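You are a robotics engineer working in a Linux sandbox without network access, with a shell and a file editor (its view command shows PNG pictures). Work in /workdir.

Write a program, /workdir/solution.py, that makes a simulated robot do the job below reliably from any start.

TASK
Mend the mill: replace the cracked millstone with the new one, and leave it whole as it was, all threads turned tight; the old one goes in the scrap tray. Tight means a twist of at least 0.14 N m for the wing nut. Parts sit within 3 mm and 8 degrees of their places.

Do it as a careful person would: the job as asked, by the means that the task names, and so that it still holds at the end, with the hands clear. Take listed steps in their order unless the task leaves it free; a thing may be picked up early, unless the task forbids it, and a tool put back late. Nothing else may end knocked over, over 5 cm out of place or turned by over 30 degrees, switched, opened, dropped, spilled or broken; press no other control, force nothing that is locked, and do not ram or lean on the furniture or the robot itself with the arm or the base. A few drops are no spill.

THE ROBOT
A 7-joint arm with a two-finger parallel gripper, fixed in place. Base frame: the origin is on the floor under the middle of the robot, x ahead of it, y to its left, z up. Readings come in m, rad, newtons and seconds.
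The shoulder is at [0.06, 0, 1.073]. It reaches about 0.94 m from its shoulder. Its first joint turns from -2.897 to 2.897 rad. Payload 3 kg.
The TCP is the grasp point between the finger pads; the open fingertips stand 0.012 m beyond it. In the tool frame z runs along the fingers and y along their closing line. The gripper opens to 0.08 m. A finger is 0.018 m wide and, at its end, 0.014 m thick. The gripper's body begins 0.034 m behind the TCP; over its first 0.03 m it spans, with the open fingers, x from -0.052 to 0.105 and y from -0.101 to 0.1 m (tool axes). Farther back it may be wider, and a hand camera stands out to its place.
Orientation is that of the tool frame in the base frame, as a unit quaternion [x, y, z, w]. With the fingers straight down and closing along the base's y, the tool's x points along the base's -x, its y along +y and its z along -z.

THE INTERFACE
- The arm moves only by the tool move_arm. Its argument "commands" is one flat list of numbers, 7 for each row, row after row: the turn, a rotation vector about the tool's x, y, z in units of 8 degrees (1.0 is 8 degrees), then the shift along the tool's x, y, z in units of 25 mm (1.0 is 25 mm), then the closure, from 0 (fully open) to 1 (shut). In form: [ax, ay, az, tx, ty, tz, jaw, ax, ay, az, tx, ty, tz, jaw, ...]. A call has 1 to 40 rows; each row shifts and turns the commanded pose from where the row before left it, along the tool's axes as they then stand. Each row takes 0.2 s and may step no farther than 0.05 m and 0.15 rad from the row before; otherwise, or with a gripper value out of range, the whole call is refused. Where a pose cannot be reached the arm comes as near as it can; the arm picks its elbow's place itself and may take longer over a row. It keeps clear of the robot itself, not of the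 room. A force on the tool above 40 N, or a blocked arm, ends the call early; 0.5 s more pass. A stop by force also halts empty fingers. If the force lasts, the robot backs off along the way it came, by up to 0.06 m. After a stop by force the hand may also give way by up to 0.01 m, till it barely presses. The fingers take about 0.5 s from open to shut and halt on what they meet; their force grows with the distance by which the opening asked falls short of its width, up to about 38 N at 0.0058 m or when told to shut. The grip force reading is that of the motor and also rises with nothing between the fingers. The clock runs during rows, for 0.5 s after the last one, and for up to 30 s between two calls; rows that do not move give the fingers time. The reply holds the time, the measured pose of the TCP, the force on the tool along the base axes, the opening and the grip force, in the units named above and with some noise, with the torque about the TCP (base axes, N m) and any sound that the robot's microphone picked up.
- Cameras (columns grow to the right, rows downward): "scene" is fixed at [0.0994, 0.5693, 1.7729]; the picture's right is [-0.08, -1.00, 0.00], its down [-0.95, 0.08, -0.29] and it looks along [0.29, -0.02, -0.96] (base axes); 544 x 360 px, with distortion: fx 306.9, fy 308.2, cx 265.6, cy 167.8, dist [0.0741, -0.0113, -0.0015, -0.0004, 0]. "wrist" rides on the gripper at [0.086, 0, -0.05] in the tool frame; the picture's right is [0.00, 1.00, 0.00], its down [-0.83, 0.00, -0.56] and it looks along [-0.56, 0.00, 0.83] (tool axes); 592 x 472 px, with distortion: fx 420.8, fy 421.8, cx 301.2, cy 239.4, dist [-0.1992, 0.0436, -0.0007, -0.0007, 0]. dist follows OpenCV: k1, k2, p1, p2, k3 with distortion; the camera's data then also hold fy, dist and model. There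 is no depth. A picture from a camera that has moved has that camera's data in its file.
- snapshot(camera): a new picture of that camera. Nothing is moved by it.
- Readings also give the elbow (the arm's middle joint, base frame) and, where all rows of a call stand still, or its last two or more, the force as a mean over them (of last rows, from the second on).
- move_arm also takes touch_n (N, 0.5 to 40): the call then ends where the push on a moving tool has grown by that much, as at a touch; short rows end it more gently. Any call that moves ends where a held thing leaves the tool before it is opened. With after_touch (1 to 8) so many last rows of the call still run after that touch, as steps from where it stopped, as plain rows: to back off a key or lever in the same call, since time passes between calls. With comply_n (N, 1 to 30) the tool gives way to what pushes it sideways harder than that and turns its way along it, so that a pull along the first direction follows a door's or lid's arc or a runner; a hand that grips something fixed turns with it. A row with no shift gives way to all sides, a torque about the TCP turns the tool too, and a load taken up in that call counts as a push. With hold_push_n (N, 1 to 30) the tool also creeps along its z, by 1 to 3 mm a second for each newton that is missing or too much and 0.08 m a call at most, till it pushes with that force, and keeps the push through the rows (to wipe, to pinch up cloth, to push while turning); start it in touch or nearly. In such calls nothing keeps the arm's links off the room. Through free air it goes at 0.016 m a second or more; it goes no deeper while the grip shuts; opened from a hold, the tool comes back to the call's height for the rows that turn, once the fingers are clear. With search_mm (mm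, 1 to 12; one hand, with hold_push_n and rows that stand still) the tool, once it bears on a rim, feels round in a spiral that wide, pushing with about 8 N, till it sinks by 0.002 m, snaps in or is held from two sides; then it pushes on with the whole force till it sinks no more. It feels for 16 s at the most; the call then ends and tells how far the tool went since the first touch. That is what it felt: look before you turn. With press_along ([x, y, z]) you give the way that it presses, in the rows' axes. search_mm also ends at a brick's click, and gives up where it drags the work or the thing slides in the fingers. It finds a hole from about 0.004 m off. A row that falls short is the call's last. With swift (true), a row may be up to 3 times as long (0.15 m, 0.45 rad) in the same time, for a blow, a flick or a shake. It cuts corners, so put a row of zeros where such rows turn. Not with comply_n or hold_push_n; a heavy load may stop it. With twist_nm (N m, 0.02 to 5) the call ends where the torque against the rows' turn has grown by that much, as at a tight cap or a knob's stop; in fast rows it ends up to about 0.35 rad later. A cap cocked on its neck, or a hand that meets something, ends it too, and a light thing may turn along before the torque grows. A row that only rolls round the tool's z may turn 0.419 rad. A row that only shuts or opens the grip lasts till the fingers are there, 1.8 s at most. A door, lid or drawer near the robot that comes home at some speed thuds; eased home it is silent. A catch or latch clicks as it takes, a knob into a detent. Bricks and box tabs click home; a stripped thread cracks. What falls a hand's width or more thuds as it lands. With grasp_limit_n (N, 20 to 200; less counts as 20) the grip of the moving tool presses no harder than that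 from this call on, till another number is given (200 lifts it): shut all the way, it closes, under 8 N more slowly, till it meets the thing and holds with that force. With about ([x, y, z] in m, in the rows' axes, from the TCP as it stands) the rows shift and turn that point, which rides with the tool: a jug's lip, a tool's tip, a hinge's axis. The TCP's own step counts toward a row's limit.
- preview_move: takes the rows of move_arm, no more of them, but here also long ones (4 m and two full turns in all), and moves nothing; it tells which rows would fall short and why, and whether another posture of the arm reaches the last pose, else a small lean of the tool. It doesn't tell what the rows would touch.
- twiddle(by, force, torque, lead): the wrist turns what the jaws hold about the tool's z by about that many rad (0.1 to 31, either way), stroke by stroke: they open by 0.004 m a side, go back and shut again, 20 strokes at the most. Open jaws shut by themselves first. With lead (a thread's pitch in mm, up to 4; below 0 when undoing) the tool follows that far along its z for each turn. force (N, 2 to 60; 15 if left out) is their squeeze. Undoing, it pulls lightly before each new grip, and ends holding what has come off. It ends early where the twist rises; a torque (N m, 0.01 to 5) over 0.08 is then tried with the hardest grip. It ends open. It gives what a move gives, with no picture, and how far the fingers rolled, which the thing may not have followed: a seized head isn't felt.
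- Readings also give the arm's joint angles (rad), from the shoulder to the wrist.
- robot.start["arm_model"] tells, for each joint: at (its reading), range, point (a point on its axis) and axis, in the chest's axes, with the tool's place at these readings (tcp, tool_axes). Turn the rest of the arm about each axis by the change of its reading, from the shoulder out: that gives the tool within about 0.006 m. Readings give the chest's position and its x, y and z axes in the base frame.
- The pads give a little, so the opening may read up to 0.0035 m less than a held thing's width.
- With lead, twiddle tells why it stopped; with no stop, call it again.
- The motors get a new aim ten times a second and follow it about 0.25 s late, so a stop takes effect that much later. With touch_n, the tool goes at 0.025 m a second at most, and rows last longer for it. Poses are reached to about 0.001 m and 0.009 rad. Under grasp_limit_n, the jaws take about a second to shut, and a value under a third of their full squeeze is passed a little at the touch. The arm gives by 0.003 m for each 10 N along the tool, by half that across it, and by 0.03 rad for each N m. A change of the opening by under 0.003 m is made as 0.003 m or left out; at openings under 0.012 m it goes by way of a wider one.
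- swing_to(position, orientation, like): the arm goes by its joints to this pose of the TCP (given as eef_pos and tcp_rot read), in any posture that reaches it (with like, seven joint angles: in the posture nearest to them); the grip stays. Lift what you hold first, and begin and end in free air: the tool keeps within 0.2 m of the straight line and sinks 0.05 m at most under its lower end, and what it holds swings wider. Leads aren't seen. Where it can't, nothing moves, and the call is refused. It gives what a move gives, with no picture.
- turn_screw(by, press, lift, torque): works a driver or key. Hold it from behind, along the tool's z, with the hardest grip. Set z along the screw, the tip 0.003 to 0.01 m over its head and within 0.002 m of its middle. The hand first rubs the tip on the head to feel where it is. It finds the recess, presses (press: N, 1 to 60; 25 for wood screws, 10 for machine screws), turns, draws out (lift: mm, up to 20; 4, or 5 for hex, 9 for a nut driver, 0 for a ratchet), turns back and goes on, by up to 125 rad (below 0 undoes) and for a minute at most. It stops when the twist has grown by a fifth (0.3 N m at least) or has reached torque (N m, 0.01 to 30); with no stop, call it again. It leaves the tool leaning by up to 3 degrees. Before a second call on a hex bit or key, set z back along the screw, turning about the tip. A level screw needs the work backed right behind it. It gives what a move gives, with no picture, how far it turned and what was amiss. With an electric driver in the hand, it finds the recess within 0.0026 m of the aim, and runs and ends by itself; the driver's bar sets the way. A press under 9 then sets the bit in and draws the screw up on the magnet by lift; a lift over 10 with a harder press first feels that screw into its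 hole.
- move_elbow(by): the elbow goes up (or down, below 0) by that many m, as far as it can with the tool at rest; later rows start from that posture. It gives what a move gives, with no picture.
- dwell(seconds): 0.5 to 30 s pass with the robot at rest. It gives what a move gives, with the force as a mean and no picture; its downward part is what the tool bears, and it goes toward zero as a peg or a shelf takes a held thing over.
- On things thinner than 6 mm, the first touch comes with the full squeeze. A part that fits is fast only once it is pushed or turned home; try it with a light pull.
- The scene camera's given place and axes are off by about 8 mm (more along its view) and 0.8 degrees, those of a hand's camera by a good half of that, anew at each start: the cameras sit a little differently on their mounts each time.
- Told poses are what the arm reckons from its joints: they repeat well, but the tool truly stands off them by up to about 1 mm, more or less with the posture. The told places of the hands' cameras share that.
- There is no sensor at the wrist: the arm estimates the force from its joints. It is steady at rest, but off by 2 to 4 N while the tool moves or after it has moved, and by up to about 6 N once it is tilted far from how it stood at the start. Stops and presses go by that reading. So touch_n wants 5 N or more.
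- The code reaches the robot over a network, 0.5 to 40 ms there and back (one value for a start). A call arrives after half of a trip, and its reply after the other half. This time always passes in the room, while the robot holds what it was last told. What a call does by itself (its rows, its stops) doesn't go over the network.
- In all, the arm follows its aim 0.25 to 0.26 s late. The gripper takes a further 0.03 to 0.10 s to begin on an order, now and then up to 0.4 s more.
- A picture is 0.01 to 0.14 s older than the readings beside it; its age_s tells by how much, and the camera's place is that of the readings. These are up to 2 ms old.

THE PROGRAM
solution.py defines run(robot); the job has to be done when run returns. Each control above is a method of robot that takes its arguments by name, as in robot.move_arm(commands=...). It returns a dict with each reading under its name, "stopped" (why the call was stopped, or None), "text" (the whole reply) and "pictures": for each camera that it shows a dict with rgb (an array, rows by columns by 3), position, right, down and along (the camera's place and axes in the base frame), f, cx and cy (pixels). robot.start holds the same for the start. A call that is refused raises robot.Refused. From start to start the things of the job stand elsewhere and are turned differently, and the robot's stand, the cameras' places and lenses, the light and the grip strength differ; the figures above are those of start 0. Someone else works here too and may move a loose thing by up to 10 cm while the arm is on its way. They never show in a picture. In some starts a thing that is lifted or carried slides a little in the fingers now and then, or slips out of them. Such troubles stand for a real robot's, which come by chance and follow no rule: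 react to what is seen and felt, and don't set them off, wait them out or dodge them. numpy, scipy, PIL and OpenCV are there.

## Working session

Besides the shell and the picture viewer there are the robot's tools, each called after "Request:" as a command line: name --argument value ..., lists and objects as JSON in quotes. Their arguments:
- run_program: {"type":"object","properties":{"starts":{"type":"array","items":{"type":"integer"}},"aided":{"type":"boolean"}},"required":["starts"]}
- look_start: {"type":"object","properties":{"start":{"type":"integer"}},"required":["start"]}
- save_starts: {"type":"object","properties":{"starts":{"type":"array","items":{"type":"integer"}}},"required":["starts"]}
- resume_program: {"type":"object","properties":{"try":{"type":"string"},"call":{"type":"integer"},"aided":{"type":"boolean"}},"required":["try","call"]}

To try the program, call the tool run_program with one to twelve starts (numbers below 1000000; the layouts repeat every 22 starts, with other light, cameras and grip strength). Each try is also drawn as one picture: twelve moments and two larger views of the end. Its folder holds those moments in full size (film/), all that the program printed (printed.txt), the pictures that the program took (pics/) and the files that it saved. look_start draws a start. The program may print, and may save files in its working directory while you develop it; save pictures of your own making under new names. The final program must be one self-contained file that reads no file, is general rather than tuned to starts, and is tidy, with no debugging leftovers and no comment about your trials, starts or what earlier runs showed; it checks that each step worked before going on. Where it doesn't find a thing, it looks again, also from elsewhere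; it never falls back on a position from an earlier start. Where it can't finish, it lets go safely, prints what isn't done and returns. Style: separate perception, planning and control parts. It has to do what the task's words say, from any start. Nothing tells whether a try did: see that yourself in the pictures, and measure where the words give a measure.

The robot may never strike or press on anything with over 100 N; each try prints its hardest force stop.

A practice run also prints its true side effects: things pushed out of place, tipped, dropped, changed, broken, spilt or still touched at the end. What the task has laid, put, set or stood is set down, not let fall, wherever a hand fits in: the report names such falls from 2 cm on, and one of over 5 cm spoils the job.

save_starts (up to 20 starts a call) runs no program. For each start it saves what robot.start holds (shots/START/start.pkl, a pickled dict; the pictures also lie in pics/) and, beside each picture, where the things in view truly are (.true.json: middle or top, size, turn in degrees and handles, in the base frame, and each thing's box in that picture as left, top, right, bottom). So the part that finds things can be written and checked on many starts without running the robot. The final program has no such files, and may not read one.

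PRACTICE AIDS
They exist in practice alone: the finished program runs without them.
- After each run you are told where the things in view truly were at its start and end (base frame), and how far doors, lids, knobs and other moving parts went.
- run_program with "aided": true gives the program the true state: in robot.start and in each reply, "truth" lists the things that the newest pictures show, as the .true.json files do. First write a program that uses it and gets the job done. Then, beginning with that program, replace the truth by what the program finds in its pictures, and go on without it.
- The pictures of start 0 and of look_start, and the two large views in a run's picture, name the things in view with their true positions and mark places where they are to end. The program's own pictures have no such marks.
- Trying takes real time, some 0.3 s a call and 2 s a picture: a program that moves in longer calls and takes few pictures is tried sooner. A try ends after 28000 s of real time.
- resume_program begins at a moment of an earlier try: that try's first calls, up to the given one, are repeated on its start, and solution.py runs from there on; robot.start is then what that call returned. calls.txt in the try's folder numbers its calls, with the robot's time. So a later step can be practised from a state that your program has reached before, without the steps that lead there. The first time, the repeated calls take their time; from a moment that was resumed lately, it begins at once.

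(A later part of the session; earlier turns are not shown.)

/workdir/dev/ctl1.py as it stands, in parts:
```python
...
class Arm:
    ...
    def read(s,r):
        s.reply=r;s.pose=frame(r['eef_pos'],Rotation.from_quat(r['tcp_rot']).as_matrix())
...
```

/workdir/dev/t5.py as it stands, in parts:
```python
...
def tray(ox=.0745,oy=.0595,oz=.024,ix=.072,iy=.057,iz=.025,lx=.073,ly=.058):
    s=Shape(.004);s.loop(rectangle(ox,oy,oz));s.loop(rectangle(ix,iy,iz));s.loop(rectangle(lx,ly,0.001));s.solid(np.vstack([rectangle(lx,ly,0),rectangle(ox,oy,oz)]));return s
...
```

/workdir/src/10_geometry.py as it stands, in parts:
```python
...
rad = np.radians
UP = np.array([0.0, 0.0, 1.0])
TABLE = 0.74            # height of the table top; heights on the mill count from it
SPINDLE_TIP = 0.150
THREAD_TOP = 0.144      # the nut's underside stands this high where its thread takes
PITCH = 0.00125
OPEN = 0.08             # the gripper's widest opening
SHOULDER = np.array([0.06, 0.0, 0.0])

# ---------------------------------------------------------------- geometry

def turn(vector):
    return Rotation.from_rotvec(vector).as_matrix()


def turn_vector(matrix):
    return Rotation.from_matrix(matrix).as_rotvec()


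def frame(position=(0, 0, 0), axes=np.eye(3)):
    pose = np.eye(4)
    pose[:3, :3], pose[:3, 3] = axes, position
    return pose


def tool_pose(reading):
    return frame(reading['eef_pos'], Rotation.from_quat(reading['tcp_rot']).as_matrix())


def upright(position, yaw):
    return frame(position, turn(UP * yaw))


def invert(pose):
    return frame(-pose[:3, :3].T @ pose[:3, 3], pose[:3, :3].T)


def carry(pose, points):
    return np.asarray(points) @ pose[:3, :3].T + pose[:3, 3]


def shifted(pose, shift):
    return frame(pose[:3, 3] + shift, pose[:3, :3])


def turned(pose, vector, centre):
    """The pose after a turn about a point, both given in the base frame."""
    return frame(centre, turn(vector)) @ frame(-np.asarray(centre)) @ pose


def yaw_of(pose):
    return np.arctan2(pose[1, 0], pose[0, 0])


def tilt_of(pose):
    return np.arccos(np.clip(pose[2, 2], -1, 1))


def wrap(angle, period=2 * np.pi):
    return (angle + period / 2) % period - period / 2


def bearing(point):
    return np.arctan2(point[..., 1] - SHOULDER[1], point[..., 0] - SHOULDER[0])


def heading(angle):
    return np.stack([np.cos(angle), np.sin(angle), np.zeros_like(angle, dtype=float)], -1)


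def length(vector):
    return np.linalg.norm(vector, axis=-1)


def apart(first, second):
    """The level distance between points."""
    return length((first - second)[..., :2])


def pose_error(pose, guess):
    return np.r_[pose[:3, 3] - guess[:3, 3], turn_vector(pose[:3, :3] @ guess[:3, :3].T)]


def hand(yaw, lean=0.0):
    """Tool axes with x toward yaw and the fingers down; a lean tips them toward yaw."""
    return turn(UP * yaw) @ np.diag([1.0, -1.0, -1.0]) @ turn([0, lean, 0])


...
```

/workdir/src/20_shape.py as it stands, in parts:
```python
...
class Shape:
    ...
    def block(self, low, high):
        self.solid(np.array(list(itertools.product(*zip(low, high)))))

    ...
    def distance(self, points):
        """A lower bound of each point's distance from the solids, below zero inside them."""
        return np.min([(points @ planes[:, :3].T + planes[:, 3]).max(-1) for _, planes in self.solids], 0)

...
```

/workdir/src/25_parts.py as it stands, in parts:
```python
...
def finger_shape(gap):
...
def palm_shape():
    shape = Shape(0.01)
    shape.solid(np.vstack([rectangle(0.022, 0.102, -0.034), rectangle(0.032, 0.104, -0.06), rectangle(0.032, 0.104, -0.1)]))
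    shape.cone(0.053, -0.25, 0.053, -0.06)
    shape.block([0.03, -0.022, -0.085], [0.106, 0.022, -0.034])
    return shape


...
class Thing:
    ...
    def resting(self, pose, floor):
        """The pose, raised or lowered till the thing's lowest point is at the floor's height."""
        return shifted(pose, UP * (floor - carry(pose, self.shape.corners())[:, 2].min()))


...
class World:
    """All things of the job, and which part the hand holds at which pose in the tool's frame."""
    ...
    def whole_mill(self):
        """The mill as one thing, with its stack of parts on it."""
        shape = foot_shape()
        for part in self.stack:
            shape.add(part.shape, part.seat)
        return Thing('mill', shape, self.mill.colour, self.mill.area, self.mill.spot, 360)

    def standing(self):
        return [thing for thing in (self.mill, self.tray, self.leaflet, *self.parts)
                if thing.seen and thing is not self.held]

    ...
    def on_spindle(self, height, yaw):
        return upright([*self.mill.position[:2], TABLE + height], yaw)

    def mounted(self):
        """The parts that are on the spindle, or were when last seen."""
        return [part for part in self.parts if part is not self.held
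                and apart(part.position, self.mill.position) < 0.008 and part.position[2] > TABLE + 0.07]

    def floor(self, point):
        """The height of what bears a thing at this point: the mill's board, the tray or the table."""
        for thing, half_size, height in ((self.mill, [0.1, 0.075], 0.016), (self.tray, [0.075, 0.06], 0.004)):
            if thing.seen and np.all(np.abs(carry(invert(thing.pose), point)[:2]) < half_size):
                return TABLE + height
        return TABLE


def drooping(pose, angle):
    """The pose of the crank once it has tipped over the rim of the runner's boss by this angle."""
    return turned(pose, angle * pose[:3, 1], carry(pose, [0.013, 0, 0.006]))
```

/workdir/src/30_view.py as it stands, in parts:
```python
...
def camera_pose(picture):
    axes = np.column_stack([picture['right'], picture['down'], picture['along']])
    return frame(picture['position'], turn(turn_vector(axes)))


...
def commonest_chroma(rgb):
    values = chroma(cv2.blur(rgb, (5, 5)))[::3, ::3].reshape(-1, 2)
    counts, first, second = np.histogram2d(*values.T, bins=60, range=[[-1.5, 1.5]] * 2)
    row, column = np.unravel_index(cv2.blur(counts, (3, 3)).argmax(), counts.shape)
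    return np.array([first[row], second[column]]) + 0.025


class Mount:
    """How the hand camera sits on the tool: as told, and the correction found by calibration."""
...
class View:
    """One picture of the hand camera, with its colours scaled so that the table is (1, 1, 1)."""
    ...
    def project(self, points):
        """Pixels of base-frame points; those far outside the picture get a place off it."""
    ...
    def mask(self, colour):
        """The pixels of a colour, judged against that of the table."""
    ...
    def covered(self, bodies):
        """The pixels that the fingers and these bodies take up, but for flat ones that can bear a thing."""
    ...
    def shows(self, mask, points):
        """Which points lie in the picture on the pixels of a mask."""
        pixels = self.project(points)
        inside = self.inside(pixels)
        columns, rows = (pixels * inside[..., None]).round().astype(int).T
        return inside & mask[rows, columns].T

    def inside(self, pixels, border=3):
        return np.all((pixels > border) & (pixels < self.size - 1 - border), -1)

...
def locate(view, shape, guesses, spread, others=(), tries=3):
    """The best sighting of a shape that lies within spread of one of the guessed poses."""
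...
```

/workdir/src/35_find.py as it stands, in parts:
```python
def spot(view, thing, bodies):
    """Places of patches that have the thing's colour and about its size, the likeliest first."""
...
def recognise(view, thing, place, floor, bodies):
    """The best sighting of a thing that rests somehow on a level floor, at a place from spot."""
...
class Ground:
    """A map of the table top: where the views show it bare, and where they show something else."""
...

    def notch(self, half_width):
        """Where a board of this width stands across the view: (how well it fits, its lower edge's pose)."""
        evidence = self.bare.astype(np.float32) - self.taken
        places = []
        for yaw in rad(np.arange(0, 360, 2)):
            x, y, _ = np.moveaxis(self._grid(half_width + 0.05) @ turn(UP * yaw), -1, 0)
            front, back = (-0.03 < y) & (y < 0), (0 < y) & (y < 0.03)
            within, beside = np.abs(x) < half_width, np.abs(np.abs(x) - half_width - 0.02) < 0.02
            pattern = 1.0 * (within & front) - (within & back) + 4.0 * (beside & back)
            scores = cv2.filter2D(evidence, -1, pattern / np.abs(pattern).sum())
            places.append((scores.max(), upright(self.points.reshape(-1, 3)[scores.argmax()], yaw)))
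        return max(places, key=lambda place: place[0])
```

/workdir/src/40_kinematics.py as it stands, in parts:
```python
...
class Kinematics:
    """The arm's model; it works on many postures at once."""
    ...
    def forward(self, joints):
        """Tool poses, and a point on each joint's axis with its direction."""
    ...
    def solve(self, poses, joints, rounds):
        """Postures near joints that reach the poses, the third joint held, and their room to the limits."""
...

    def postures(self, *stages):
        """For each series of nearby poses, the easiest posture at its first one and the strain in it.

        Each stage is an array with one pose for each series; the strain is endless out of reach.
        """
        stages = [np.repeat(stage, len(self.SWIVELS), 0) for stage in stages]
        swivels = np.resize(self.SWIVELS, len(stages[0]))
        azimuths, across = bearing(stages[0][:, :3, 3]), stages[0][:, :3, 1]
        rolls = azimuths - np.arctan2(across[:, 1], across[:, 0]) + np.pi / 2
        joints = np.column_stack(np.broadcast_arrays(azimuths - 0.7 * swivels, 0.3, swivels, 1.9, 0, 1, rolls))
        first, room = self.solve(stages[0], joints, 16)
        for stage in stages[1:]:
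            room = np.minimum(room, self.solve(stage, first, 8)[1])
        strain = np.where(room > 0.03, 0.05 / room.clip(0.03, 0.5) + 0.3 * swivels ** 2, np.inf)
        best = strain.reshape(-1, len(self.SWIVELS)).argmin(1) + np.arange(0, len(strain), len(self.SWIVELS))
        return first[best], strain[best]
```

View /workdir/dev/a.png

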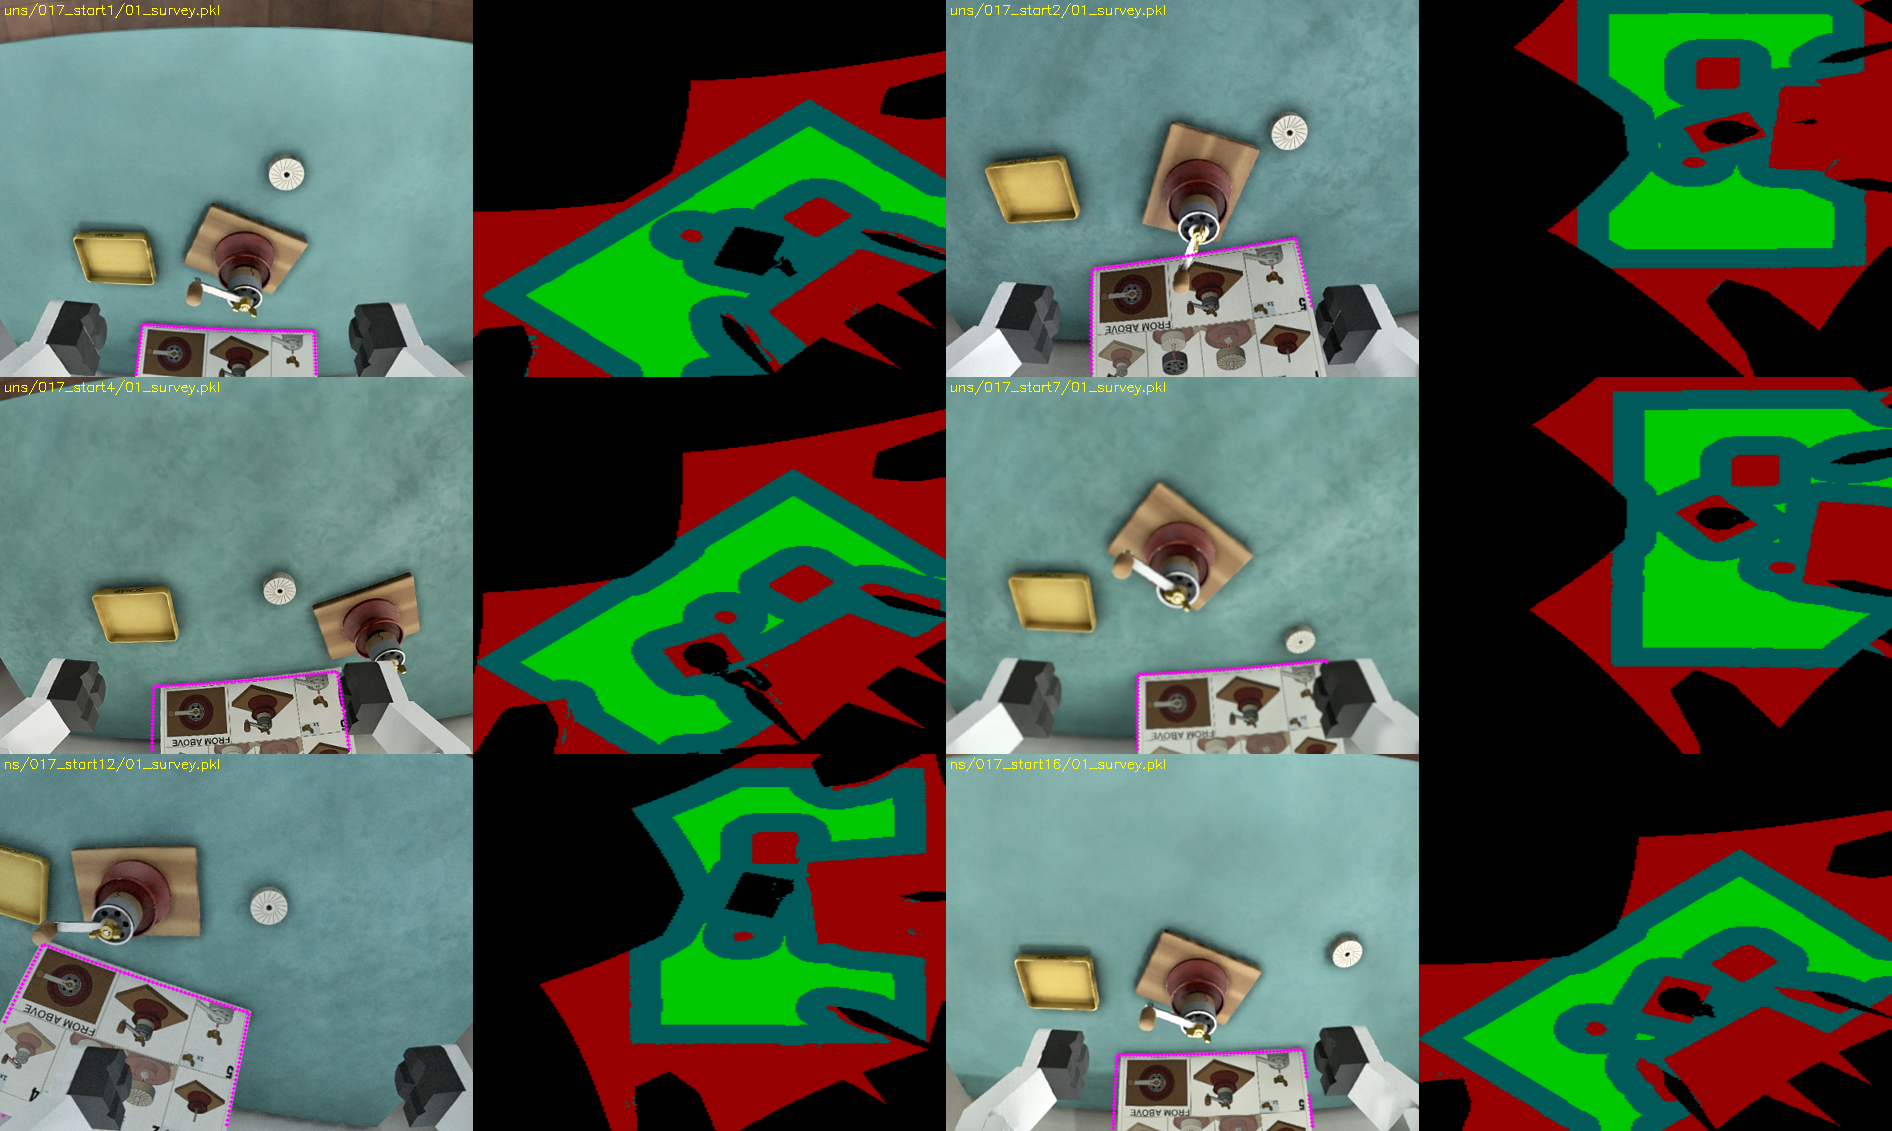

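```bash
cd /workdir; python - <<'E'
p='src/25_parts.py';s=open(p).read()
s=s.replace('''        return upright([*self.mill.position[:2], TABLE + height], yaw)
''','''        return upright(self.mill.position + height * UP, yaw)

    def height(self, part):
        """How high a part's underside stands on the spindle."""
        return part.position[2] - self.mill.position[2]
''')
open(p,'w').write(s)
p='src/40_kinematics.py';s=open(p).read()
a=s.index('    def postures(')
s=s[:a]+'''    def postures(self, stages):
        """For each series of nearby poses (stage, series), its easiest postures and the strain in them."""
        stages = np.repeat(stages, len(self.SWIVELS), 1)
        swivels = np.resize(self.SWIVELS, stages.shape[1])
        azimuths, across = bearing(stages[0, :, :3, 3]), stages[0, :, :3, 1]
        rolls = azimuths - np.arctan2(across[:, 1], across[:, 0]) + np.pi / 2
        seeds = np.column_stack(np.broadcast_arrays(azimuths - 0.7 * swivels, 0.3, swivels, 1.9, 0, 1, rolls))
        postures, rooms = [], []
        for stage in stages:
            joints, room = self.solve(stage, postures[-1] if postures else seeds, 8 if postures else 16)
            steady = np.abs(joints - postures[-1]).max(1) < 1.5 if postures else True
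            postures.append(joints)
            rooms.append(np.where(steady, room, -1))
        room = np.min(rooms, 0)
        strain = np.where(room > 0.03, 0.05 / room.clip(0.03, 0.5) + 0.3 * swivels ** 2, np.inf)
        best = strain.reshape(-1, len(self.SWIVELS)).argmin(1) + np.arange(0, len(strain), len(self.SWIVELS))
        return np.array(postures)[:, best], strain[best]


'''
open(p,'w').write(s)
p='src/10_geometry.py';s=open(p).read()
s=s.replace('''

# ---------------------------------------------------------------- geometry
''','''

class Setback(Exception):
    """Something did not go as planned; the step looks again and starts over."""


# ---------------------------------------------------------------- geometry
''')
open(p,'w').write(s)
E
cat > src/38_eyes.py <<'E'
class Eyes:
    """Takes pictures with the hand camera and keeps the world's poses up to date from them."""

    def __init__(self, robot, world):
        self.robot, self.world = robot, world
        self.mount = Mount(invert(tool_pose(robot.start)) @ camera_pose(robot.start['pictures']['wrist']))
        self.table_chroma = None

    def scene_bearing(self):
        """The direction in which the fixed camera looks at the table."""
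        position, along = camera_pose(self.robot.start['pictures']['scene'])[:3, [3, 2]].T
        return bearing(position + along * (TABLE - position[2]) / along[2])

    def look(self, gap):
        picture = self.robot.snapshot(camera='wrist')['pictures']['wrist']
        if self.table_chroma is None:
            self.table_chroma = commonest_chroma(np.asarray(picture['rgb']))
        view = View(picture, self.mount, self.table_chroma, gap)
        if self.world.held:
            self.world.held.pose = view.tool @ self.world.grip
        return view

    def others(self, thing):
        """All that can hide the thing, a part in the hand included."""
        held = self.world.held
        return self.world.bodies(thing) + ([(held.shape, held.pose)] if held not in (None, thing) else [])

    def accept(self, thing, seen):
        """Take a good enough sighting as the thing's pose; the mill takes its parts along."""
        if seen.quality < LIKELY:
            return False
        if thing is self.world.mill:
            for part in self.world.mounted():
                part.pose = seen.pose @ invert(thing.pose) @ part.pose
        thing.pose, thing.seen = seen.pose, True
        return True

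    def calibrate(self, views, whole):
        """Correct the camera's mount from views of the whole mill, and place the mill and its parts."""
        for size in (0.006, 0.003, 0.001):
            spread = [size] * 3 + [3 * size] * 3
            sightings = [locate(view, whole.shape, [whole.pose], spread) for view in views]
            if min(seen.quality for seen in sightings) < LIKELY:
                raise Setback('the mill is not where it was first seen')
            whole.pose = calibrate(views, sightings, whole.pose)
        if max(length(seen.pose[:3, 3] - whole.position) for seen in sightings) > 0.002:
            raise Setback('the views of the mill do not agree')
        mill = self.world.mill
        mill.pose, mill.seen = upright(whole.position, yaw_of(whole.pose)), True
        for part in self.world.stack:
            part.pose, part.seen = self.world.on_spindle(part.seat, yaw_of(mill.pose)), True

    def pick_out(self, views, thing):
        """Look for a thing wherever the views show the table; a sighting in full view counts most."""
        others, best, best_score = self.others(thing), Sighting(thing.pose, 0.0, None), 0
        for view in views:
            for place in spot(view, thing, others)[:3]:
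                if best_score < SURE:
                    seen = recognise(view, thing, place, self.world.floor(place, thing), others)
                    score = seen.quality * view.inside(view.project(carry(seen.pose, thing.shape.corners()))).mean()
                    if score > best_score:
                        best, best_score = seen, score
        if thing is self.world.mill and abs(wrap(yaw_of(best.pose) - yaw_of(thing.pose))) > np.pi / 2:
            best = best._replace(pose=best.pose @ upright(0 * UP, np.pi))
        return self.accept(thing, best)

    def follow(self, view, thing):
        """Refine the pose of a thing that should still be about where it was; tells whether it is."""
        turns = np.arange(-2, 3) * min(thing.symmetry / 5, rad(10))
        if thing in self.world.mounted():
            heights = {self.world.height(thing), thing.seat}
            return self._on_spindle(view, thing, heights, yaw_of(thing.pose) + turns)
        guesses = [turned(thing.pose, angle * UP, thing.position) for angle in turns]
        steady = thing is self.world.mill
        spread = [0.002, 0.002, 1e-4, 1e-4, 1e-4, 0.02] if steady else [0.004, 0.004, 0.0005, 0.005, 0.005, 0.1]
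        return self.accept(thing, locate(view, thing.shape, guesses, spread, self.others(thing)))

    def _on_spindle(self, view, part, heights, yaws):
        guesses = [self.world.on_spindle(height, yaw) for height in heights for yaw in yaws]
        tilt = 0.005
        if part is self.world.crank:
            guesses, tilt = [drooping(guess, angle) for guess in guesses for angle in rad([1, 6, 12])], 0.04
        spread = [0.001, 0.001, 0.003, tilt, tilt, 0.1]
        return self.accept(part, locate(view, part.shape, guesses, spread, self.others(part), 5))

    def search(self, view, thing):
        """Look for a missing thing: on the spindle if it was near it, and on all that lies below."""
        world = self.world
        if thing in world.parts and apart(thing.position, world.mill.position) < 0.05:
            if not self.follow(view, world.mill):
                self.pick_out([view], world.mill)
            heights = np.arange(thing.seat, SPINDLE_TIP, 0.006)[:3]
            if self._on_spindle(view, thing, heights, np.arange(0, thing.symmetry, rad(8))):
                return True
        return self.pick_out([view], thing)

    def measure_grip(self, view):
        """Find how the held part sits in the fingers; tells whether it could be seen there."""
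        part = self.world.held
        turns = rad([0, -12, 12, -24, 24]) if part is self.world.nut else [0]
        guesses = [turned(part.pose, angle * part.pose[:3, 2], part.position) for angle in turns]
        seen = locate(view, part.shape, guesses, [0.003, 0.003, 0.003, 0.03, 0.03, 0.1], self.others(part))
        if self.accept(part, seen):
            self.world.grip = invert(view.tool) @ part.pose
        return seen.quality >= LIKELY

    def is_bare(self, view, point):
        """Whether nothing but the table shows around a point on it."""
        around = point + np.vstack([radius * heading(np.arange(24) * np.pi / 12) for radius in (0.02, 0.04, 0.06)])
        return view.shows(~view.mask('table') & ~view.covered(self.others(None)), around).mean() < 0.1


E
cat > src/45_planner.py <<'E'
def above(pose):
    """The pose from which the hand goes straight down to work at this one."""
    return shifted(pose, UP * np.clip(TABLE + 0.19 - pose[2, 3], 0, 0.08))


def overhead(pose, height=0.25):
    """The pose raised above the mill's top, and drawn in to where the arm reaches at that height."""
    position = pose[:3, 3]
    inward = -heading(bearing(position)) * max(0, apart(position, SHOULDER) - 0.76)
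    return shifted(pose, inward + UP * max(0, TABLE + height - position[2]))


class Planner:
    """Chooses grasps, places and postures that the arm reaches with ease and with room around the hand."""

    AMPLE = 0.04

    def __init__(self, start, world):
        self.world, self.arm = world, Kinematics(start)
        self.palm = palm_shape().skin(0.01)
        self.ground = None

    def clearance(self, joints, opening, bodies):
        """For each posture, the least distance of the hand and the forearm from the bodies."""
        tools, pivots, _ = self.arm.forward(joints)
        skin = np.vstack([self.palm, finger_shape(opening).skin(0.006)])
        points = skin @ tools[:, :3, :3].swapaxes(1, 2) + tools[:, None, :3, 3]
        forearm = np.stack([pivots[:, 4], 0.7 * pivots[:, 4] + 0.3 * pivots[:, 3]])
        room = np.full(len(joints), self.AMPLE)
        for shape, pose in bodies:
            local, corners = carry(invert(pose), points), shape.corners()
            near = np.all((local > corners.min(0) - self.AMPLE) & (local < corners.max(0) + self.AMPLE), -1)
            np.minimum.at(room, np.nonzero(near)[0], shape.distance(local[near]))
            room = np.minimum(room, shape.distance(carry(invert(pose), forearm)).min(0) - 0.08)
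        return room

    def costs(self, works, opening, part):
        """How awkward it is to handle a part at each of these tool poses; endless where it can't be done."""
        world = self.world
        at_spindle = apart((works[0] @ invert(part.grasps[0].tool))[:3, 3], world.mill.position) < 0.03
        bodies = world.bodies(part, *([world.mill, *world.mounted()] if at_spindle else []))
        postures, costs = self.arm.postures([[stage(work) for work in works] for stage in (overhead, above, np.array)])
        reached = np.isfinite(costs)
        if reached.any():
            room = np.min([self.clearance(joints[reached], opening, bodies) for joints in postures], 0)
            costs[reached] += np.where(room > 0.001, 0.003 / room.clip(0.001), np.inf)
        return costs

    @staticmethod
    def cheapest(options, costs, what):
        if not np.isfinite(costs).any():
            raise Setback(f'the hand cannot get at {what}')
        return options[int(np.argmin(costs))]

    def grasp(self, part, seat_yaw=None):
        """The best grasp of a part; with seat_yaw it also has to serve for seating it at that yaw."""
        opening = part.grasps[0].opening
        costs = self.costs([part.pose @ grasp.tool for grasp in part.grasps], opening, part)
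        if seat_yaw is not None:
            seat = self.world.on_spindle(part.seat, seat_yaw)
            costs += self.costs([seat @ grasp.tool for grasp in part.grasps], opening, part).clip(None, 3)
        return self.cheapest(part.grasps, costs, f'the {part.name}')

    def seating(self, part, yaw, leeway):
        """The yaw like this one at which the held part is best seated, if it is to turn by leeway either way."""
        yaws = yaw + np.arange(0, 2 * np.pi - 1e-6, part.symmetry)
        costs = sum(self.costs([self.world.on_spindle(part.seat, each + offset) @ invert(self.world.grip)
                                for each in yaws], part.grasps[0].opening, part) for offset in (-leeway, leeway))
        return self.cheapest(yaws, costs + (yaws != yaw), 'the spindle')

    def parking(self, part, tool):
        """A pose for the held part on bare table, near the mill and well away from all other things."""
        world = self.world
        points, room = self.ground.points[::6, ::6].reshape(-1, 3), self.ground.room[::6, ::6].ravel()
        for thing in world.standing():
            if thing in world.parts and thing not in world.mounted():
                room = np.minimum(room, apart(points, thing.middle) - 0.05)
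        merit = 3 * room.clip(None, 0.11) - apart(points, world.mill.position)
        merit -= 10 * (room < 0.06) + 3 * (np.abs(apart(points, SHOULDER) - 0.56) - 0.12).clip(0)
        places, costs = [], []
        for index in np.argsort(-merit)[:8]:
            for angle in rad(np.arange(-180, 180, 30)):
                yaw = yaw_of(tool @ world.grip) + bearing(points[index]) - bearing(tool[:3, 3]) + angle
                places.append(upright(points[index] - part.spot[0] * heading(yaw), yaw))
                costs.append(0.05 * abs(angle) - merit[index])
        costs += self.costs([place @ invert(world.grip) for place in places], part.grasps[0].opening, part)
        return self.cheapest(places, costs, 'a free place on the table')

    def in_tray(self, part, opening):
        """A pose for the held part in the middle of the tray, tipped so that the palm clears the rim."""
        places = []
        for yaw in rad(np.arange(0, 360, 10)):
            place = upright(self.world.tray.position, yaw)
            across = (place @ invert(self.world.grip))[:3, 1]
            places.append(part.resting(turned(place, -rad(10) * across, place[:3, 3]), TABLE + 0.004))
        costs = self.costs([place @ invert(self.world.grip) for place in places], opening, part)
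        return self.cheapest(places, costs, 'the scrap tray')

    def route(self, pose, joints, work, later):
        """The poses between which the arm swings on its way to work, and its posture at the second."""
        for height in (0.25, 0.33):
            first, last = overhead(pose, height), overhead(work, height)
            postures, strain = self.arm.postures([[stage] for stage in (last, above(work), work, *later)])
            if not np.isfinite(strain[0]):
                raise Setback('the arm does not reach that far')
            way = np.linspace(self.arm.solve(first[None], joints[None], 8)[0][0], postures[0, 0], 16)
            if self.clearance(way, OPEN, self.world.bodies()).min() > 0.025:
                break
        return first, last, postures[0, 0]

    def sweep(self, centre):
        """Poses from which the hand camera sees the table, outward from the bearing centre."""
        return [frame(SHOULDER + 0.42 * heading(azimuth) + (TABLE + 0.46) * UP, hand(azimuth + np.pi, rad(4)))
                for azimuth in centre + rad([0, -35, 35, -70, 70])]

    def round_the_mill(self, position):
        """Poses from which views of the mill tell how the camera sits on the hand."""
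        return [overhead(frame(position, hand(bearing(position) + rad(yaw), rad(lean))), 0.26)
                for yaw, lean in ((290, 45), (310, 0), (220, 0), (130, 0), (60, 45))]

    def lookouts(self, point):
        """Poses from which to search for something that was last known to be at or over a point."""
        near = [overhead(frame(point, hand(bearing(point) + rad(yaw), rad(20))), 0.3) for yaw in (290, 75)]
        return near + self.sweep(bearing(point))


E
cat > src/50_arm.py <<'E'
# ---------------------------------------------------------------- control

class Arm:
    """Moves the tool through poses given in the base frame, and holds the latest readings."""

    def __init__(self, robot):
        self.robot = robot
        self.opening = OPEN
        self._read(robot.start)

    def _read(self, reply):
        self.pose, self.joints = tool_pose(reply), np.array(reply['joint angles'])
        self.gap, self.twist = reply['finger_gap'], reply['moment'][2]
        self.stopped = reply.get('stopped')

    def _call(self, control, **arguments):
        try:
            self._read(control(**arguments))
        except self.robot.Refused as refusal:
            raise Setback(f'the robot refused a move: {refusal}') from refusal

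    def _rows(self, start, goal, stride, roll):
        """Even steps from one pose to another; roll limits a step that turns about the tool's z alone."""
        vector, shift = turn_vector(start[:3, :3].T @ goal[:3, :3]), goal[:3, 3] - start[:3, 3]
        limit = roll if length(vector[:2]) < 1e-6 else min(roll, 0.12)
        count = int(max(length(shift) / stride, length(vector) / limit)) + 1
        return [[*vector / count / rad(8), *shift @ start[:3, :3] @ turn(vector * row / count) / count / 0.025,
                 1 - self.opening / OPEN] for row in range(count)]

    def move(self, *poses, stride=0.025, roll=0.12, **options):
        """Go through the poses, which the tool truly reaches if nothing stops it; tells whether it went on."""
        rows = [row for leg in zip([self.pose, *poses], poses) for row in self._rows(*leg, stride, roll)]
        for first in range(0, len(rows), 40):
            self._call(self.robot.move_arm, commands=np.ravel(rows[first:first + 40]).tolist(), **options)
            if self.stopped:
                break
        return not self.stopped

    def grip(self, opening):
        self.opening = opening
        self._call(self.robot.move_arm, commands=[0.0] * 6 + [1 - opening / OPEN])

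    def swing(self, pose, posture):
        self._call(self.robot.swing_to, position=pose[:3, 3].tolist(), like=posture.tolist(),
                   orientation=Rotation.from_matrix(pose[:3, :3]).as_quat().tolist())


E
cat > src/60_handler.py <<'E'
class Handler:
    """Finds, takes, carries and sets down the parts, and checks each of these as it goes."""

    TOUCH = 10      # N

    def __init__(self, robot):
        self.world = World()
        self.arm = Arm(robot)
        self.eyes = Eyes(robot, self.world)
        self.planner = Planner(robot.start, self.world)
        self.grasp = None

    def look(self):
        return self.eyes.look(self.arm.gap)

    def check_hold(self):
        part = self.world.held
        if part and self.arm.gap < self.grasp.width - 0.005:
            self.release()
            part.seen = False
            raise Setback(f'the {part.name} slipped out of the fingers')

    def check_arrival(self, pose):
        self.check_hold()
        if self.arm.stopped or length(pose[:3, 3] - self.arm.pose[:3, 3]) > 0.008:
            raise Setback(f'the hand did not get where it should: {self.arm.stopped}')

    def move(self, *poses, **options):
        """Move through free air."""
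        self.arm.move(*poses, **options)
        self.check_arrival(poses[-1])

    def feel(self, *poses, stride=0.004):
        """Move slowly, and stop at a touch; tells whether the way was free."""
        free = self.arm.move(*poses, stride=stride, roll=0.06, touch_n=self.TOUCH)
        self.check_hold()
        return free

    def travel(self, work, later=()):
        """Go over all things to the pose above work, in a posture that also serves the later poses."""
        first, last, posture = self.planner.route(self.arm.pose, self.arm.joints, work, later)
        if first[2, 3] > self.arm.pose[2, 3] + 0.005:
            self.move(above(self.arm.pose), first)
        self.arm.swing(last, posture)
        self.check_arrival(last)
        if last[2, 3] > work[2, 3] + 0.005:
            self.move(above(work))

    def confirm(self, thing, view=None):
        """See that a thing is where it should be, and refine its pose."""
        if not self.eyes.follow(view or self.look(), thing):
            thing.seen = False
            raise Setback(f'the {thing.name} is not where it was')

    def find(self, thing):
        """Search for a thing that has gone missing, from one place after another."""
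        if thing.seen:
            return
        for lookout in self.planner.lookouts(thing.position):
            self.travel(lookout)
            if self.eyes.search(self.look(), thing):
                return
        raise Setback(f'the {thing.name} is nowhere to be seen')

    def reach(self, part, grasp):
        """Bring the open fingers around a part."""
        self.grasp = grasp
        self.travel(part.pose @ grasp.tool)
        self.arm.grip(grasp.opening)
        self.confirm(part)
        self.move(above(part.pose @ grasp.tool))
        self.feel(part.pose @ grasp.tool)
        self.confirm(part)
        self.feel(part.pose @ grasp.tool)
        if length((part.pose @ grasp.tool - self.arm.pose)[:3, 3]) > 0.002:
            raise Setback(f'something keeps the fingers off the {part.name}')

    def close(self, part):
        """Shut the fingers on a part, which they centre between them."""
        self.arm.grip(0)
        if abs(self.arm.gap - self.grasp.width) > 0.005:
            self.arm.grip(self.grasp.opening)
            part.seen = False
            raise Setback(f'the fingers missed the {part.name}')
        self.world.held, self.world.grip = part, invert(self.arm.pose) @ part.pose
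        self.world.grip[1, 3] = 0

    def holding(self, pose):
        """The tool's pose that brings the held part to this one."""
        return pose @ invert(self.world.grip)

    def release(self, opening=None):
        part, self.world.held = self.world.held, None
        part.pose = self.arm.pose @ self.world.grip
        self.arm.grip(opening or self.grasp.opening)

    def draw_off(self, part):
        """Level the held part and lift it clear of the spindle."""
        for _ in range(6):
            pose = self.arm.pose @ self.world.grip
            height, yaw = pose[2, 3] - self.world.mill.position[2], yaw_of(pose)
            heights = [height, SPINDLE_TIP + 0.008]
            if self.feel(*[self.holding(self.world.on_spindle(each, yaw)) for each in heights]):
                return
        raise Setback(f'the {part.name} sticks on the spindle')

    def take(self, part, seat_yaw=None):
        """Get a part into the hand and free of the mill, wherever it is."""
        if self.world.held is not part:
            self.find(part)
            self.reach(part, self.planner.grasp(part, seat_yaw))
            self.close(part)
        if self.is_threaded(part):
            self.draw_off(part)

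    def is_threaded(self, part):
        """Whether the held part is on the spindle."""
        offset = (self.arm.pose @ self.world.grip)[:3, 3] - self.world.mill.position
        return length(offset[:2]) < 0.008 and offset[2] < SPINDLE_TIP + 0.004

    def lower(self, part, place, opening=None):
        """Set the held part down at a place below the hand, let go, and see that it rests there."""
        self.move(above(self.holding(place)))
        for _ in range(3):
            self.feel(self.holding(shifted(place, -0.002 * UP)))
            if self.arm.pose[2, 3] < self.holding(place)[2, 3] + 0.004:
                break
        else:
            raise Setback(f'the {part.name} meets something above its place')
        self.release(opening)
        self.move(above(self.arm.pose))
        part.pose = upright([*part.position[:2], self.world.floor(part.position, part)], yaw_of(part.pose))
        self.confirm(part)

    def park(self, part):
        """Set the held part down on a free place of the table."""
        place = self.planner.parking(part, self.arm.pose)
        self.travel(self.holding(place))
        view = self.look()
        self.eyes.measure_grip(view)
        middle = carry(place, [part.spot[0], 0, 0])
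        if not self.eyes.is_bare(view, middle):
            self.planner.ground.block(middle)
            raise Setback('something lies on the place that was free')
        self.lower(part, place)

    def thread(self, part, height, yaws):
        """Lower the held part down the spindle to a height; where it rides on its key, try the next yaw."""
        world = self.world
        self.find(world.mill)
        works = [self.holding(world.on_spindle(height, yaw)) for yaw in yaws]
        self.travel(works[0], works[1:])
        view = self.look()
        seen = self.eyes.measure_grip(view)
        self.confirm(world.mill, view)
        yaws = itertools.cycle(yaws)
        yaw = next(yaws)
        for _ in range(9):
            slip = pose_error(world.grip, invert(self.grasp.tool))
            if not seen or length(slip[:3]) > 0.008 or abs(slip[4]) > rad(10):
                break
            now = world.height(part)
            if now < height + 0.002:
                return
            start = max(now + 0.002, height + 0.009)
            if now < height + 0.008:
                self.feel(self.holding(world.on_spindle(start, yaw)))
                yaw = next(yaws)
            for _ in range(2):
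                self.feel(self.holding(world.on_spindle(min(start, SPINDLE_TIP + 0.005), yaw)))
            self.feel(self.holding(world.on_spindle(height - 0.001, yaw)))
            seen = self.eyes.measure_grip(self.look())
        self.take(part)
        self.park(part)
        raise Setback(f'the {part.name} did not go down the spindle')


E
cat > src/65_nut.py <<'E'
class Wrench:
    """Turns the wing nut on the spindle by half-turn strokes of the wrist."""

    def __init__(self, handler):
        self.handler, self.arm, self.world = handler, handler.arm, handler.world
        self.nut = handler.world.nut
        self.height = None

    def angle(self, yaw):
        """A yaw of the hand, counted from the middle of the wrist's range."""
        return wrap(yaw - bearing(self.world.mill.position) - rad(228))

    def tool(self, height, angle):
        return self.world.on_spindle(height, angle - self.angle(0)) @ self.nut.grasps[0].tool

    def reach(self):
        nut = self.nut
        self.handler.reach(nut, min(nut.grasps, key=lambda grasp: abs(self.angle(yaw_of(nut.pose @ grasp.tool)))))
        self.height = self.world.height(nut)

    def stroke(self, end, roll, **options):
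        """Grip the nut and turn it along its thread till the hand is at the angle end; tells if it got there."""
        start = self.angle(yaw_of(self.arm.pose))
        self.handler.move(self.tool(self.height, start))
        self.arm.grip(0)
        if abs(self.arm.gap - self.handler.grasp.width) > 0.005:
            self.arm.grip(self.handler.grasp.opening)
            raise Setback('the fingers missed the wing nut')
        angles = np.linspace(start, end, 3)
        heights = (self.height + (angles - start) * PITCH / (2 * np.pi)).clip(self.nut.seat)
        went_on = self.arm.move(*map(self.tool, heights, angles), roll=roll, **options)
        reached = self.angle(yaw_of(self.arm.pose))
        self.height = max(self.height + (reached - start) * PITCH / (2 * np.pi), self.nut.seat)
        self.nut.pose = self.world.on_spindle(self.height, yaw_of(self.arm.pose @ invert(self.handler.grasp.tool)))
        return went_on

    def wind_back(self, end):
        """Open the fingers and turn the empty hand back to the angle end."""
        self.arm.grip(self.handler.grasp.opening)
        angles = np.linspace(self.angle(yaw_of(self.arm.pose)), end, 3)
        self.handler.move(*[self.tool(self.height, angle) for angle in angles], roll=0.4)

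    def is_loose(self):
        """Whether the gripped nut follows a light pull."""
        start = self.arm.pose
        self.arm.move(shifted(start, 0.004 * UP), stride=0.002)
        rise = self.arm.pose[2, 3] - start[2, 3]
        self.arm.move(shifted(self.arm.pose, -0.004 * UP), stride=0.002)
        return rise > 0.0025

    def undo(self):
        """Unscrew the nut; it ends in the hand."""
        self.reach()
        for _ in range(24):
            if not self.stroke(np.pi / 2, 0.3):
                self.arm.grip(self.handler.grasp.opening)
                raise Setback(f'the wing nut does not turn: {self.arm.stopped}')
            if self.height > THREAD_TOP - 0.002 and self.is_loose():
                self.handler.close(self.nut)
                return
            self.wind_back(-np.pi / 2)
        raise Setback('the wing nut does not come off')

    def start(self):
        """Set the held nut on the thread and let go of it."""
        yaw = yaw_of(self.tool(0, np.pi / 2) @ self.world.grip)
        self.handler.thread(self.nut, THREAD_TOP, [yaw])
        self.handler.release()
        self.height = THREAD_TOP - 0.001

    def tighten(self):
        """Screw the nut down till it resists; the fingers are around it and end open."""
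        for _ in range(24):
            slow = self.height < self.nut.seat + 0.002
            if not self.stroke(-np.pi / 2, 0.1 if slow else 0.3, twist_nm=0.5):
                self.arm.grip(self.handler.grasp.opening)
                return
            self.wind_back(np.pi / 2)
        raise Setback('the wing nut turns on without getting tight')


E
cat > src/70_job.py <<'E'
# ---------------------------------------------------------------- the job

class Job:
    """The steps of the repair; each can start over from whatever state a setback has left."""

    ATTEMPTS = 6

    def __init__(self, robot):
        self.handler = Handler(robot)
        self.wrench = Wrench(self.handler)
        self.world, self.eyes, self.planner = self.handler.world, self.handler.eyes, self.handler.planner

    def steps(self):
        world = self.world
        return [('find the mill, the new stone and the tray', self.survey),
                ('take off the wing nut', lambda: self.take_off(world.nut)),
                ('take off the crank', lambda: self.take_off(world.crank)),
                ('take off the runner', lambda: self.take_off(world.runner)),
                ('put the cracked stone in the scrap tray', self.scrap),
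                ('fit the new stone', lambda: self.fit(world.new, world.mill, [0, -20, 20])),
                ('fit the runner', lambda: self.fit(world.runner, world.mill, [0])),
                ('fit the crank', lambda: self.fit(world.crank, world.runner, [0, -3, 3, -6, 6])),
                ('screw the wing nut tight', self.screw_on),
                ('draw the hand back', self.draw_back)]

    def view_from(self, pose):
        self.handler.travel(pose)
        return self.handler.look()

    def survey(self):
        world, whole, views = self.world, self.world.whole_mill(), []
        for thing in world.standing():
            thing.seen = False
        for pose in self.planner.sweep(self.eyes.scene_bearing()):
            views.append(self.view_from(pose))
            if len(views) >= 3 and self.eyes.pick_out(views, whole):
                break
        else:
            raise Setback('the mill is nowhere to be seen')
        self.eyes.calibrate([self.view_from(pose) for pose in self.planner.round_the_mill(whole.position)], whole)
        self.planner.ground = Ground(views, world.bodies())
        fitting, world.leaflet.pose = self.planner.ground.notch(world.leaflet.shape.corners()[:, 0].max())
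        world.leaflet.seen = fitting > 0.6
        for thing in (world.tray, world.new):
            if not self.eyes.pick_out(views, thing):
                thing.pose = shifted(world.mill.pose, -0.15 * heading(bearing(world.mill.position)))
                self.handler.find(thing)

    def take_off(self, part):
        world = self.world
        if world.held is not part:
            self.handler.find(part)
            if part not in world.mounted():
                return
            if part is world.nut:
                self.wrench.undo()
        self.handler.take(part)
        self.handler.park(part)

    def scrap(self):
        world, handler, opening = self.world, self.handler, 0.068
        handler.take(world.old)
        handler.find(world.tray)
        handler.travel(handler.holding(self.planner.in_tray(world.old, opening)))
        view = handler.look()
        self.eyes.measure_grip(view)
        handler.confirm(world.tray, view)
        yaw = yaw_of(world.old.pose)
        handler.lower(world.old, self.planner.in_tray(world.old, opening, [yaw]), opening)

    def fit(self, part, mate, offsets):
        """Seat a part in line with the one whose key it takes, trying these offsets (degrees) in turn."""
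        world, handler = self.world, self.handler
        handler.take(part, yaw_of(mate.pose) if part is world.runner else None)
        yaw = self.planner.seating(part, yaw_of(mate.pose), rad(max(offsets)))
        handler.thread(part, part.seat, yaw + rad(offsets))
        handler.release()
        handler.move(above(handler.arm.pose))
        handler.confirm(part)
        if world.height(part) > part.seat + 0.0045:
            raise Setback(f'the {part.name} is not on its seat')

    def screw_on(self):
        world, handler, nut = self.world, self.handler, self.world.nut
        if world.held is not nut:
            handler.find(nut)
        if nut in world.mounted():
            self.wrench.reach()
        else:
            handler.take(nut)
            self.wrench.start()
        self.wrench.tighten()
        handler.move(above(handler.arm.pose))
        handler.confirm(nut)
        if world.height(nut) > nut.seat + 0.002:
            raise Setback('the wing nut is not down on the crank')

    def draw_back(self):
        self.handler.travel(self.planner.sweep(bearing(self.world.mill.position))[0])

    def attempt(self, name, step):
        """Carry out a step, starting over after each setback; tells whether it worked."""
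        for _ in range(self.ATTEMPTS):
            try:
                step()
                return True
            except Setback as setback:
                print(f'{name}: {setback}')
        return False

    def let_go(self):
        """Leave whatever is in the hand on the table, and draw the hand back."""
        part = self.world.held
        if part:
            self.attempt(f'set down the {part.name}', lambda: self.world.held and self.handler.park(part))
        self.attempt('draw the hand back', self.draw_back)


def run(robot):
    job = Job(robot)
    steps = job.steps()
    for number, (name, step) in enumerate(steps):
        if not job.attempt(name, step):
            job.let_go()
            print('Not done:', '; '.join(name for name, _ in steps[number:]))
            return
    print('The mill is mended.')
E
python - <<'E'
p='/workdir/src/25_parts.py';s=open(p).read()
s=s.replace('''    def floor(self, point):
        """The height of what bears a thing at this point: the mill's board, the tray or the table."""
        for thing, half_size, height in ((self.mill, [0.1, 0.075], 0.016), (self.tray, [0.075, 0.06], 0.004)):
            if thing.seen and np.all(np.abs(carry(invert(thing.pose), point)[:2]) < half_size):''','''    def floor(self, point, thing):
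        """The height of what bears a thing at this point: the mill's board, the tray or the table."""
        for bearer, half_size, height in ((self.mill, [0.1, 0.075], 0.016), (self.tray, [0.075, 0.06], 0.004)):
            if thing in self.parts and bearer.seen and np.all(abs(carry(invert(bearer.pose), point)[:2]) < half_size):''')
open(p,'w').write(s)
p='/workdir/src/45_planner.py';s=open(p).read()
s=s.replace("def in_tray(self, part, opening):","def in_tray(self, part, opening, yaws=rad(np.arange(0, 360, 10))):").replace("""        for yaw in rad(np.arange(0, 360, 10)):
            place = upright(self.world.tray""","""        for yaw in yaws:
            place = upright(self.world.tray""")
open(p,'w').write(s)
p='/workdir/src/35_find.py';s=open(p).read()
s=s.replace('''    def notch(self''','''    def block(self, point):
        """Note that something now lies near this point."""
        self.room = np.minimum(self.room, apart(self.points, point) - 0.06)

    def notch(self''')
open(p,'w').write(s)
E
cat > dev/shim.py <<'E'


# ================= dev shim
import pickle, time, builtins, traceback
_log = open('log.txt', 'w')
def L(*a):
    print(*a, file=_log); _log.flush()
def mm(v): return '[' + ' '.join('%.1f' % x for x in np.ravel(v) * 1000) + ']'
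def dg(v): return '[' + ' '.join('%.1f' % x for x in np.degrees(np.ravel(v))) + ']'
_print = builtins.print
def print(*a, **k):
    _print(*a, **k)
    if 'file' not in k: _print('#####', *a, file=_log)
class Spy:
    def __init__(s, robot):
        s.r = robot; s.start = robot.start; s.Refused = robot.Refused; s.n = 0; s.calls = 0; s.truth = None; s.t = 0; s.job = None
    def __getattr__(s, name):
        f = getattr(s.r, name)
        def call(**k):
            r = f(**k); s.calls += 1
            if name == 'snapshot':
                d = dict(r['pictures'][k['camera']]); s.truth = d['truth'] = r.get('truth'); d['gap'] = s.job.handler.arm.gap
                d['corr'] = s.job.eyes.mount.correction; d['told'] = s.job.eyes.mount.told; d['chroma'] = s.job.eyes.table_chroma
                w = s.job.world; d['world'] = {t.name: (t.pose, t.seen) for t in (w.mill, w.tray, w.leaflet, *w.parts)}; d['held'] = w.held and w.held.name; d['grip'] = w.grip
                d['rgb'] = cv2.imencode('.png', d['rgb'])[1]
                pickle.dump(d, open('%03d.pkl' % s.n, 'wb')); L('c%d pic %03d' % (s.calls, s.n)); s.n += 1
            else:
                s.t = r['time_s']; o = {a: b for a, b in k.items() if a not in ('commands', 'position', 'orientation', 'like')}
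                L('c%d t%.1f %s%s%s p%s g%.1f F%s Mz%.2f %s %s %s' % (s.calls, s.t, name[:5], len(k.get('commands', [])) // 7 or '', o or '', mm(r['eef_pos']), r['finger_gap'] * 1e3,
                  np.round(r['wrist_force']).astype(int).tolist(), r['moment'][2], np.round(r['joint angles'], 2).tolist() if name == 'swing_to' else 'q3 %.2f q7 %.2f' % (r['joint angles'][2], r['joint angles'][6]), r['stopped'] or '', r.get('heard') or ''))
            return r
        return call
_NAMES = {'mill': 'seed mill foot', 'new stone': 'new millstone', 'cracked stone': 'cracked millstone', 'runner': 'runner stone', 'crank': 'mill crank', 'wing nut': 'wing nut', 'scrap tray': 'scrap tray'}
_MID = {'mill': [0, 0, .075], 'new stone': [0, 0, .01], 'cracked stone': [0, 0, .01], 'runner': [0, 0, .014], 'crank': [.0415, 0, .024], 'wing nut': [0, 0, .0122], 'scrap tray': [0, 0, .004]}
_run = run
def run(robot):
    spy = Spy(robot)
    acc = Eyes.accept
    def accept(self, thing, seen):
        ok = acc(self, thing, seen); tr = ''
        for x in (spy.truth or []):
            if x['name'] == _NAMES.get(thing.name):
                c = x.get('centre', x.get('top')); tr = 'ERR %s yaw %s truetilt %s' % (mm(carry(seen.pose, _MID[thing.name]) - c), dg(wrap(yaw_of(seen.pose) - rad(x['yaw']), thing.symmetry)), x.get('tilt'))
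        g = ''
        if thing is self.world.held:
            e = pose_error(invert(spy.job.handler.arm.pose) @ seen.pose, invert(spy.job.handler.grasp.tool)); g = 'slip %s %s' % (mm(e[:3]), dg(e[3:]))
        L('      SEE %s q%.2f %s yaw%s tilt%s %s %s %s' % (thing.name, seen.quality, mm(seen.pose[:3, 3]), dg(yaw_of(seen.pose)), dg(tilt_of(seen.pose)), tr, g, '' if ok else 'REJECTED'))
        return ok
    Eyes.accept = accept
    att = Job.attempt
    def attempt(self, name, step):
        L('=====', name); return att(self, name, step)
    Job.attempt = attempt
    ini = Job.__init__
    def init(self, r):
        spy.job = self; ini(self, r)
    Job.__init__ = init
    try:
        _run(spy)
    except Exception:
        L(traceback.format_exc()); raise
E
cat > dev/build.sh <<'E'
cd /workdir; cat src/*.py > solution.py; [ "$1" = final ] || cat dev/shim.py >> solution.py; python -m pyflakes solution.py 2>/dev/null; python -c "import ast;ast.parse(open('solution.py').read())"; wc -l solution.py
E
bash dev/build.sh
```

```text
1531 solution.py
```

Request:
run_program --starts '[9,0]' --aided true

```text
start 9: the program ran to its end; ended at 366 s after 229 calls; force stops 0; side effects: none; picture: runs/020_start9/film.png
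truly, at the start (base frame, m): seed mill foot middle [0.577, -0.018, 0.815], turned -51.0 degrees; new millstone middle [0.742, 0.203, 0.75], turned 59.0 degrees; runner stone middle [0.577, -0.018, 0.856], turned -51.0 degrees; mill crank middle [0.604, -0.05, 0.887], turned -51.0 degrees; wing nut middle [0.577, -0.018, 0.888], turned -51.0 degrees; cracked millstone middle [0.577, -0.018, 0.832], turned -51.0 degrees; scrap tray top [0.77, -0.24, 0.744], turned -90.0 degrees
truly, at the end (base frame, m): seed mill foot middle [0.576, -0.018, 0.815], turned -51.0 degrees; new millstone middle [0.576, -0.019, 0.832], turned 9.0 degrees; runner stone middle [0.576, -0.018, 0.856], turned -50.0 degrees; mill crank middle [0.572, 0.245, 0.753], turned -33.0 degrees; wing nut middle [0.57, -0.258, 0.752], turned 111.0 degrees; cracked millstone middle [0.765, -0.242, 0.754], turned 40.0 degrees; scrap tray top [0.77, -0.24, 0.744], turned -90.0 degrees
fit the crank: the crank slipped out of the fingers
fit the crank: the hand cannot get at the crank
fit the crank: the hand cannot get at the crank
fit the crank: the hand cannot get at the crank
fit the crank: the hand cannot get at the crank
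fit the crank: the hand cannot get at the crank
Not done: fit the crank; screw the wing nut tight; draw the hand back

start 0: the program ran to its end; ended at 270 s after 172 calls; force stops 0; side effects: none; picture: runs/020_start0/film.png
truly, at the start (base frame, m): seed mill foot middle [0.405, 0.573, 0.815], turned -33.0 degrees; new millstone middle [0.168, 0.645, 0.75], turned 131.0 degrees; runner stone middle [0.405, 0.573, 0.856], turned -33.0 degrees; mill crank middle [0.44, 0.55, 0.887], turned -33.0 degrees; wing nut middle [0.405, 0.573, 0.888], turned -33.0 degrees; cracked millstone middle [0.405, 0.573, 0.832], turned -33.0 degrees; scrap tray top [0.679, 0.41, 0.744], turned -45.0 degrees
truly, at the end (base frame, m): seed mill foot middle [0.405, 0.572, 0.815], turned -33.0 degrees; new millstone middle [0.168, 0.645, 0.75], turned 131.0 degrees; runner stone middle [0.173, 0.462, 0.754], turned -14.0 degrees; mill crank middle [0.507, 0.346, 0.764], turned -46.0 degrees; wing nut middle [0.318, 0.425, 0.752], turned 17.0 degrees; cracked millstone middle [0.39, 0.319, 0.75], turned -47.0 degrees; scrap tray top [0.679, 0.41, 0.744], turned -45.0 degrees
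put the cracked stone in the scrap tray: the robot refused a move: it found no way there; nothing moved
put the cracked stone in the scrap tray: the robot refused a move: it found no way there; nothing moved
put the cracked stone in the scrap tray: the robot refused a move: it found no way there; nothing moved
put the cracked stone in the scrap tray: the robot refused a move: it found no way there; nothing moved
put the cracked stone in the scrap tray: the robot refused a move: it found no way there; nothing moved
put the cracked stone in the scrap tray: the robot refused a move: it found no way there; nothing moved
Not done: put the cracked stone in the scrap tray; fit the new stone; fit the runner; fit the crank; screw the wing nut tight; draw the hand back
```

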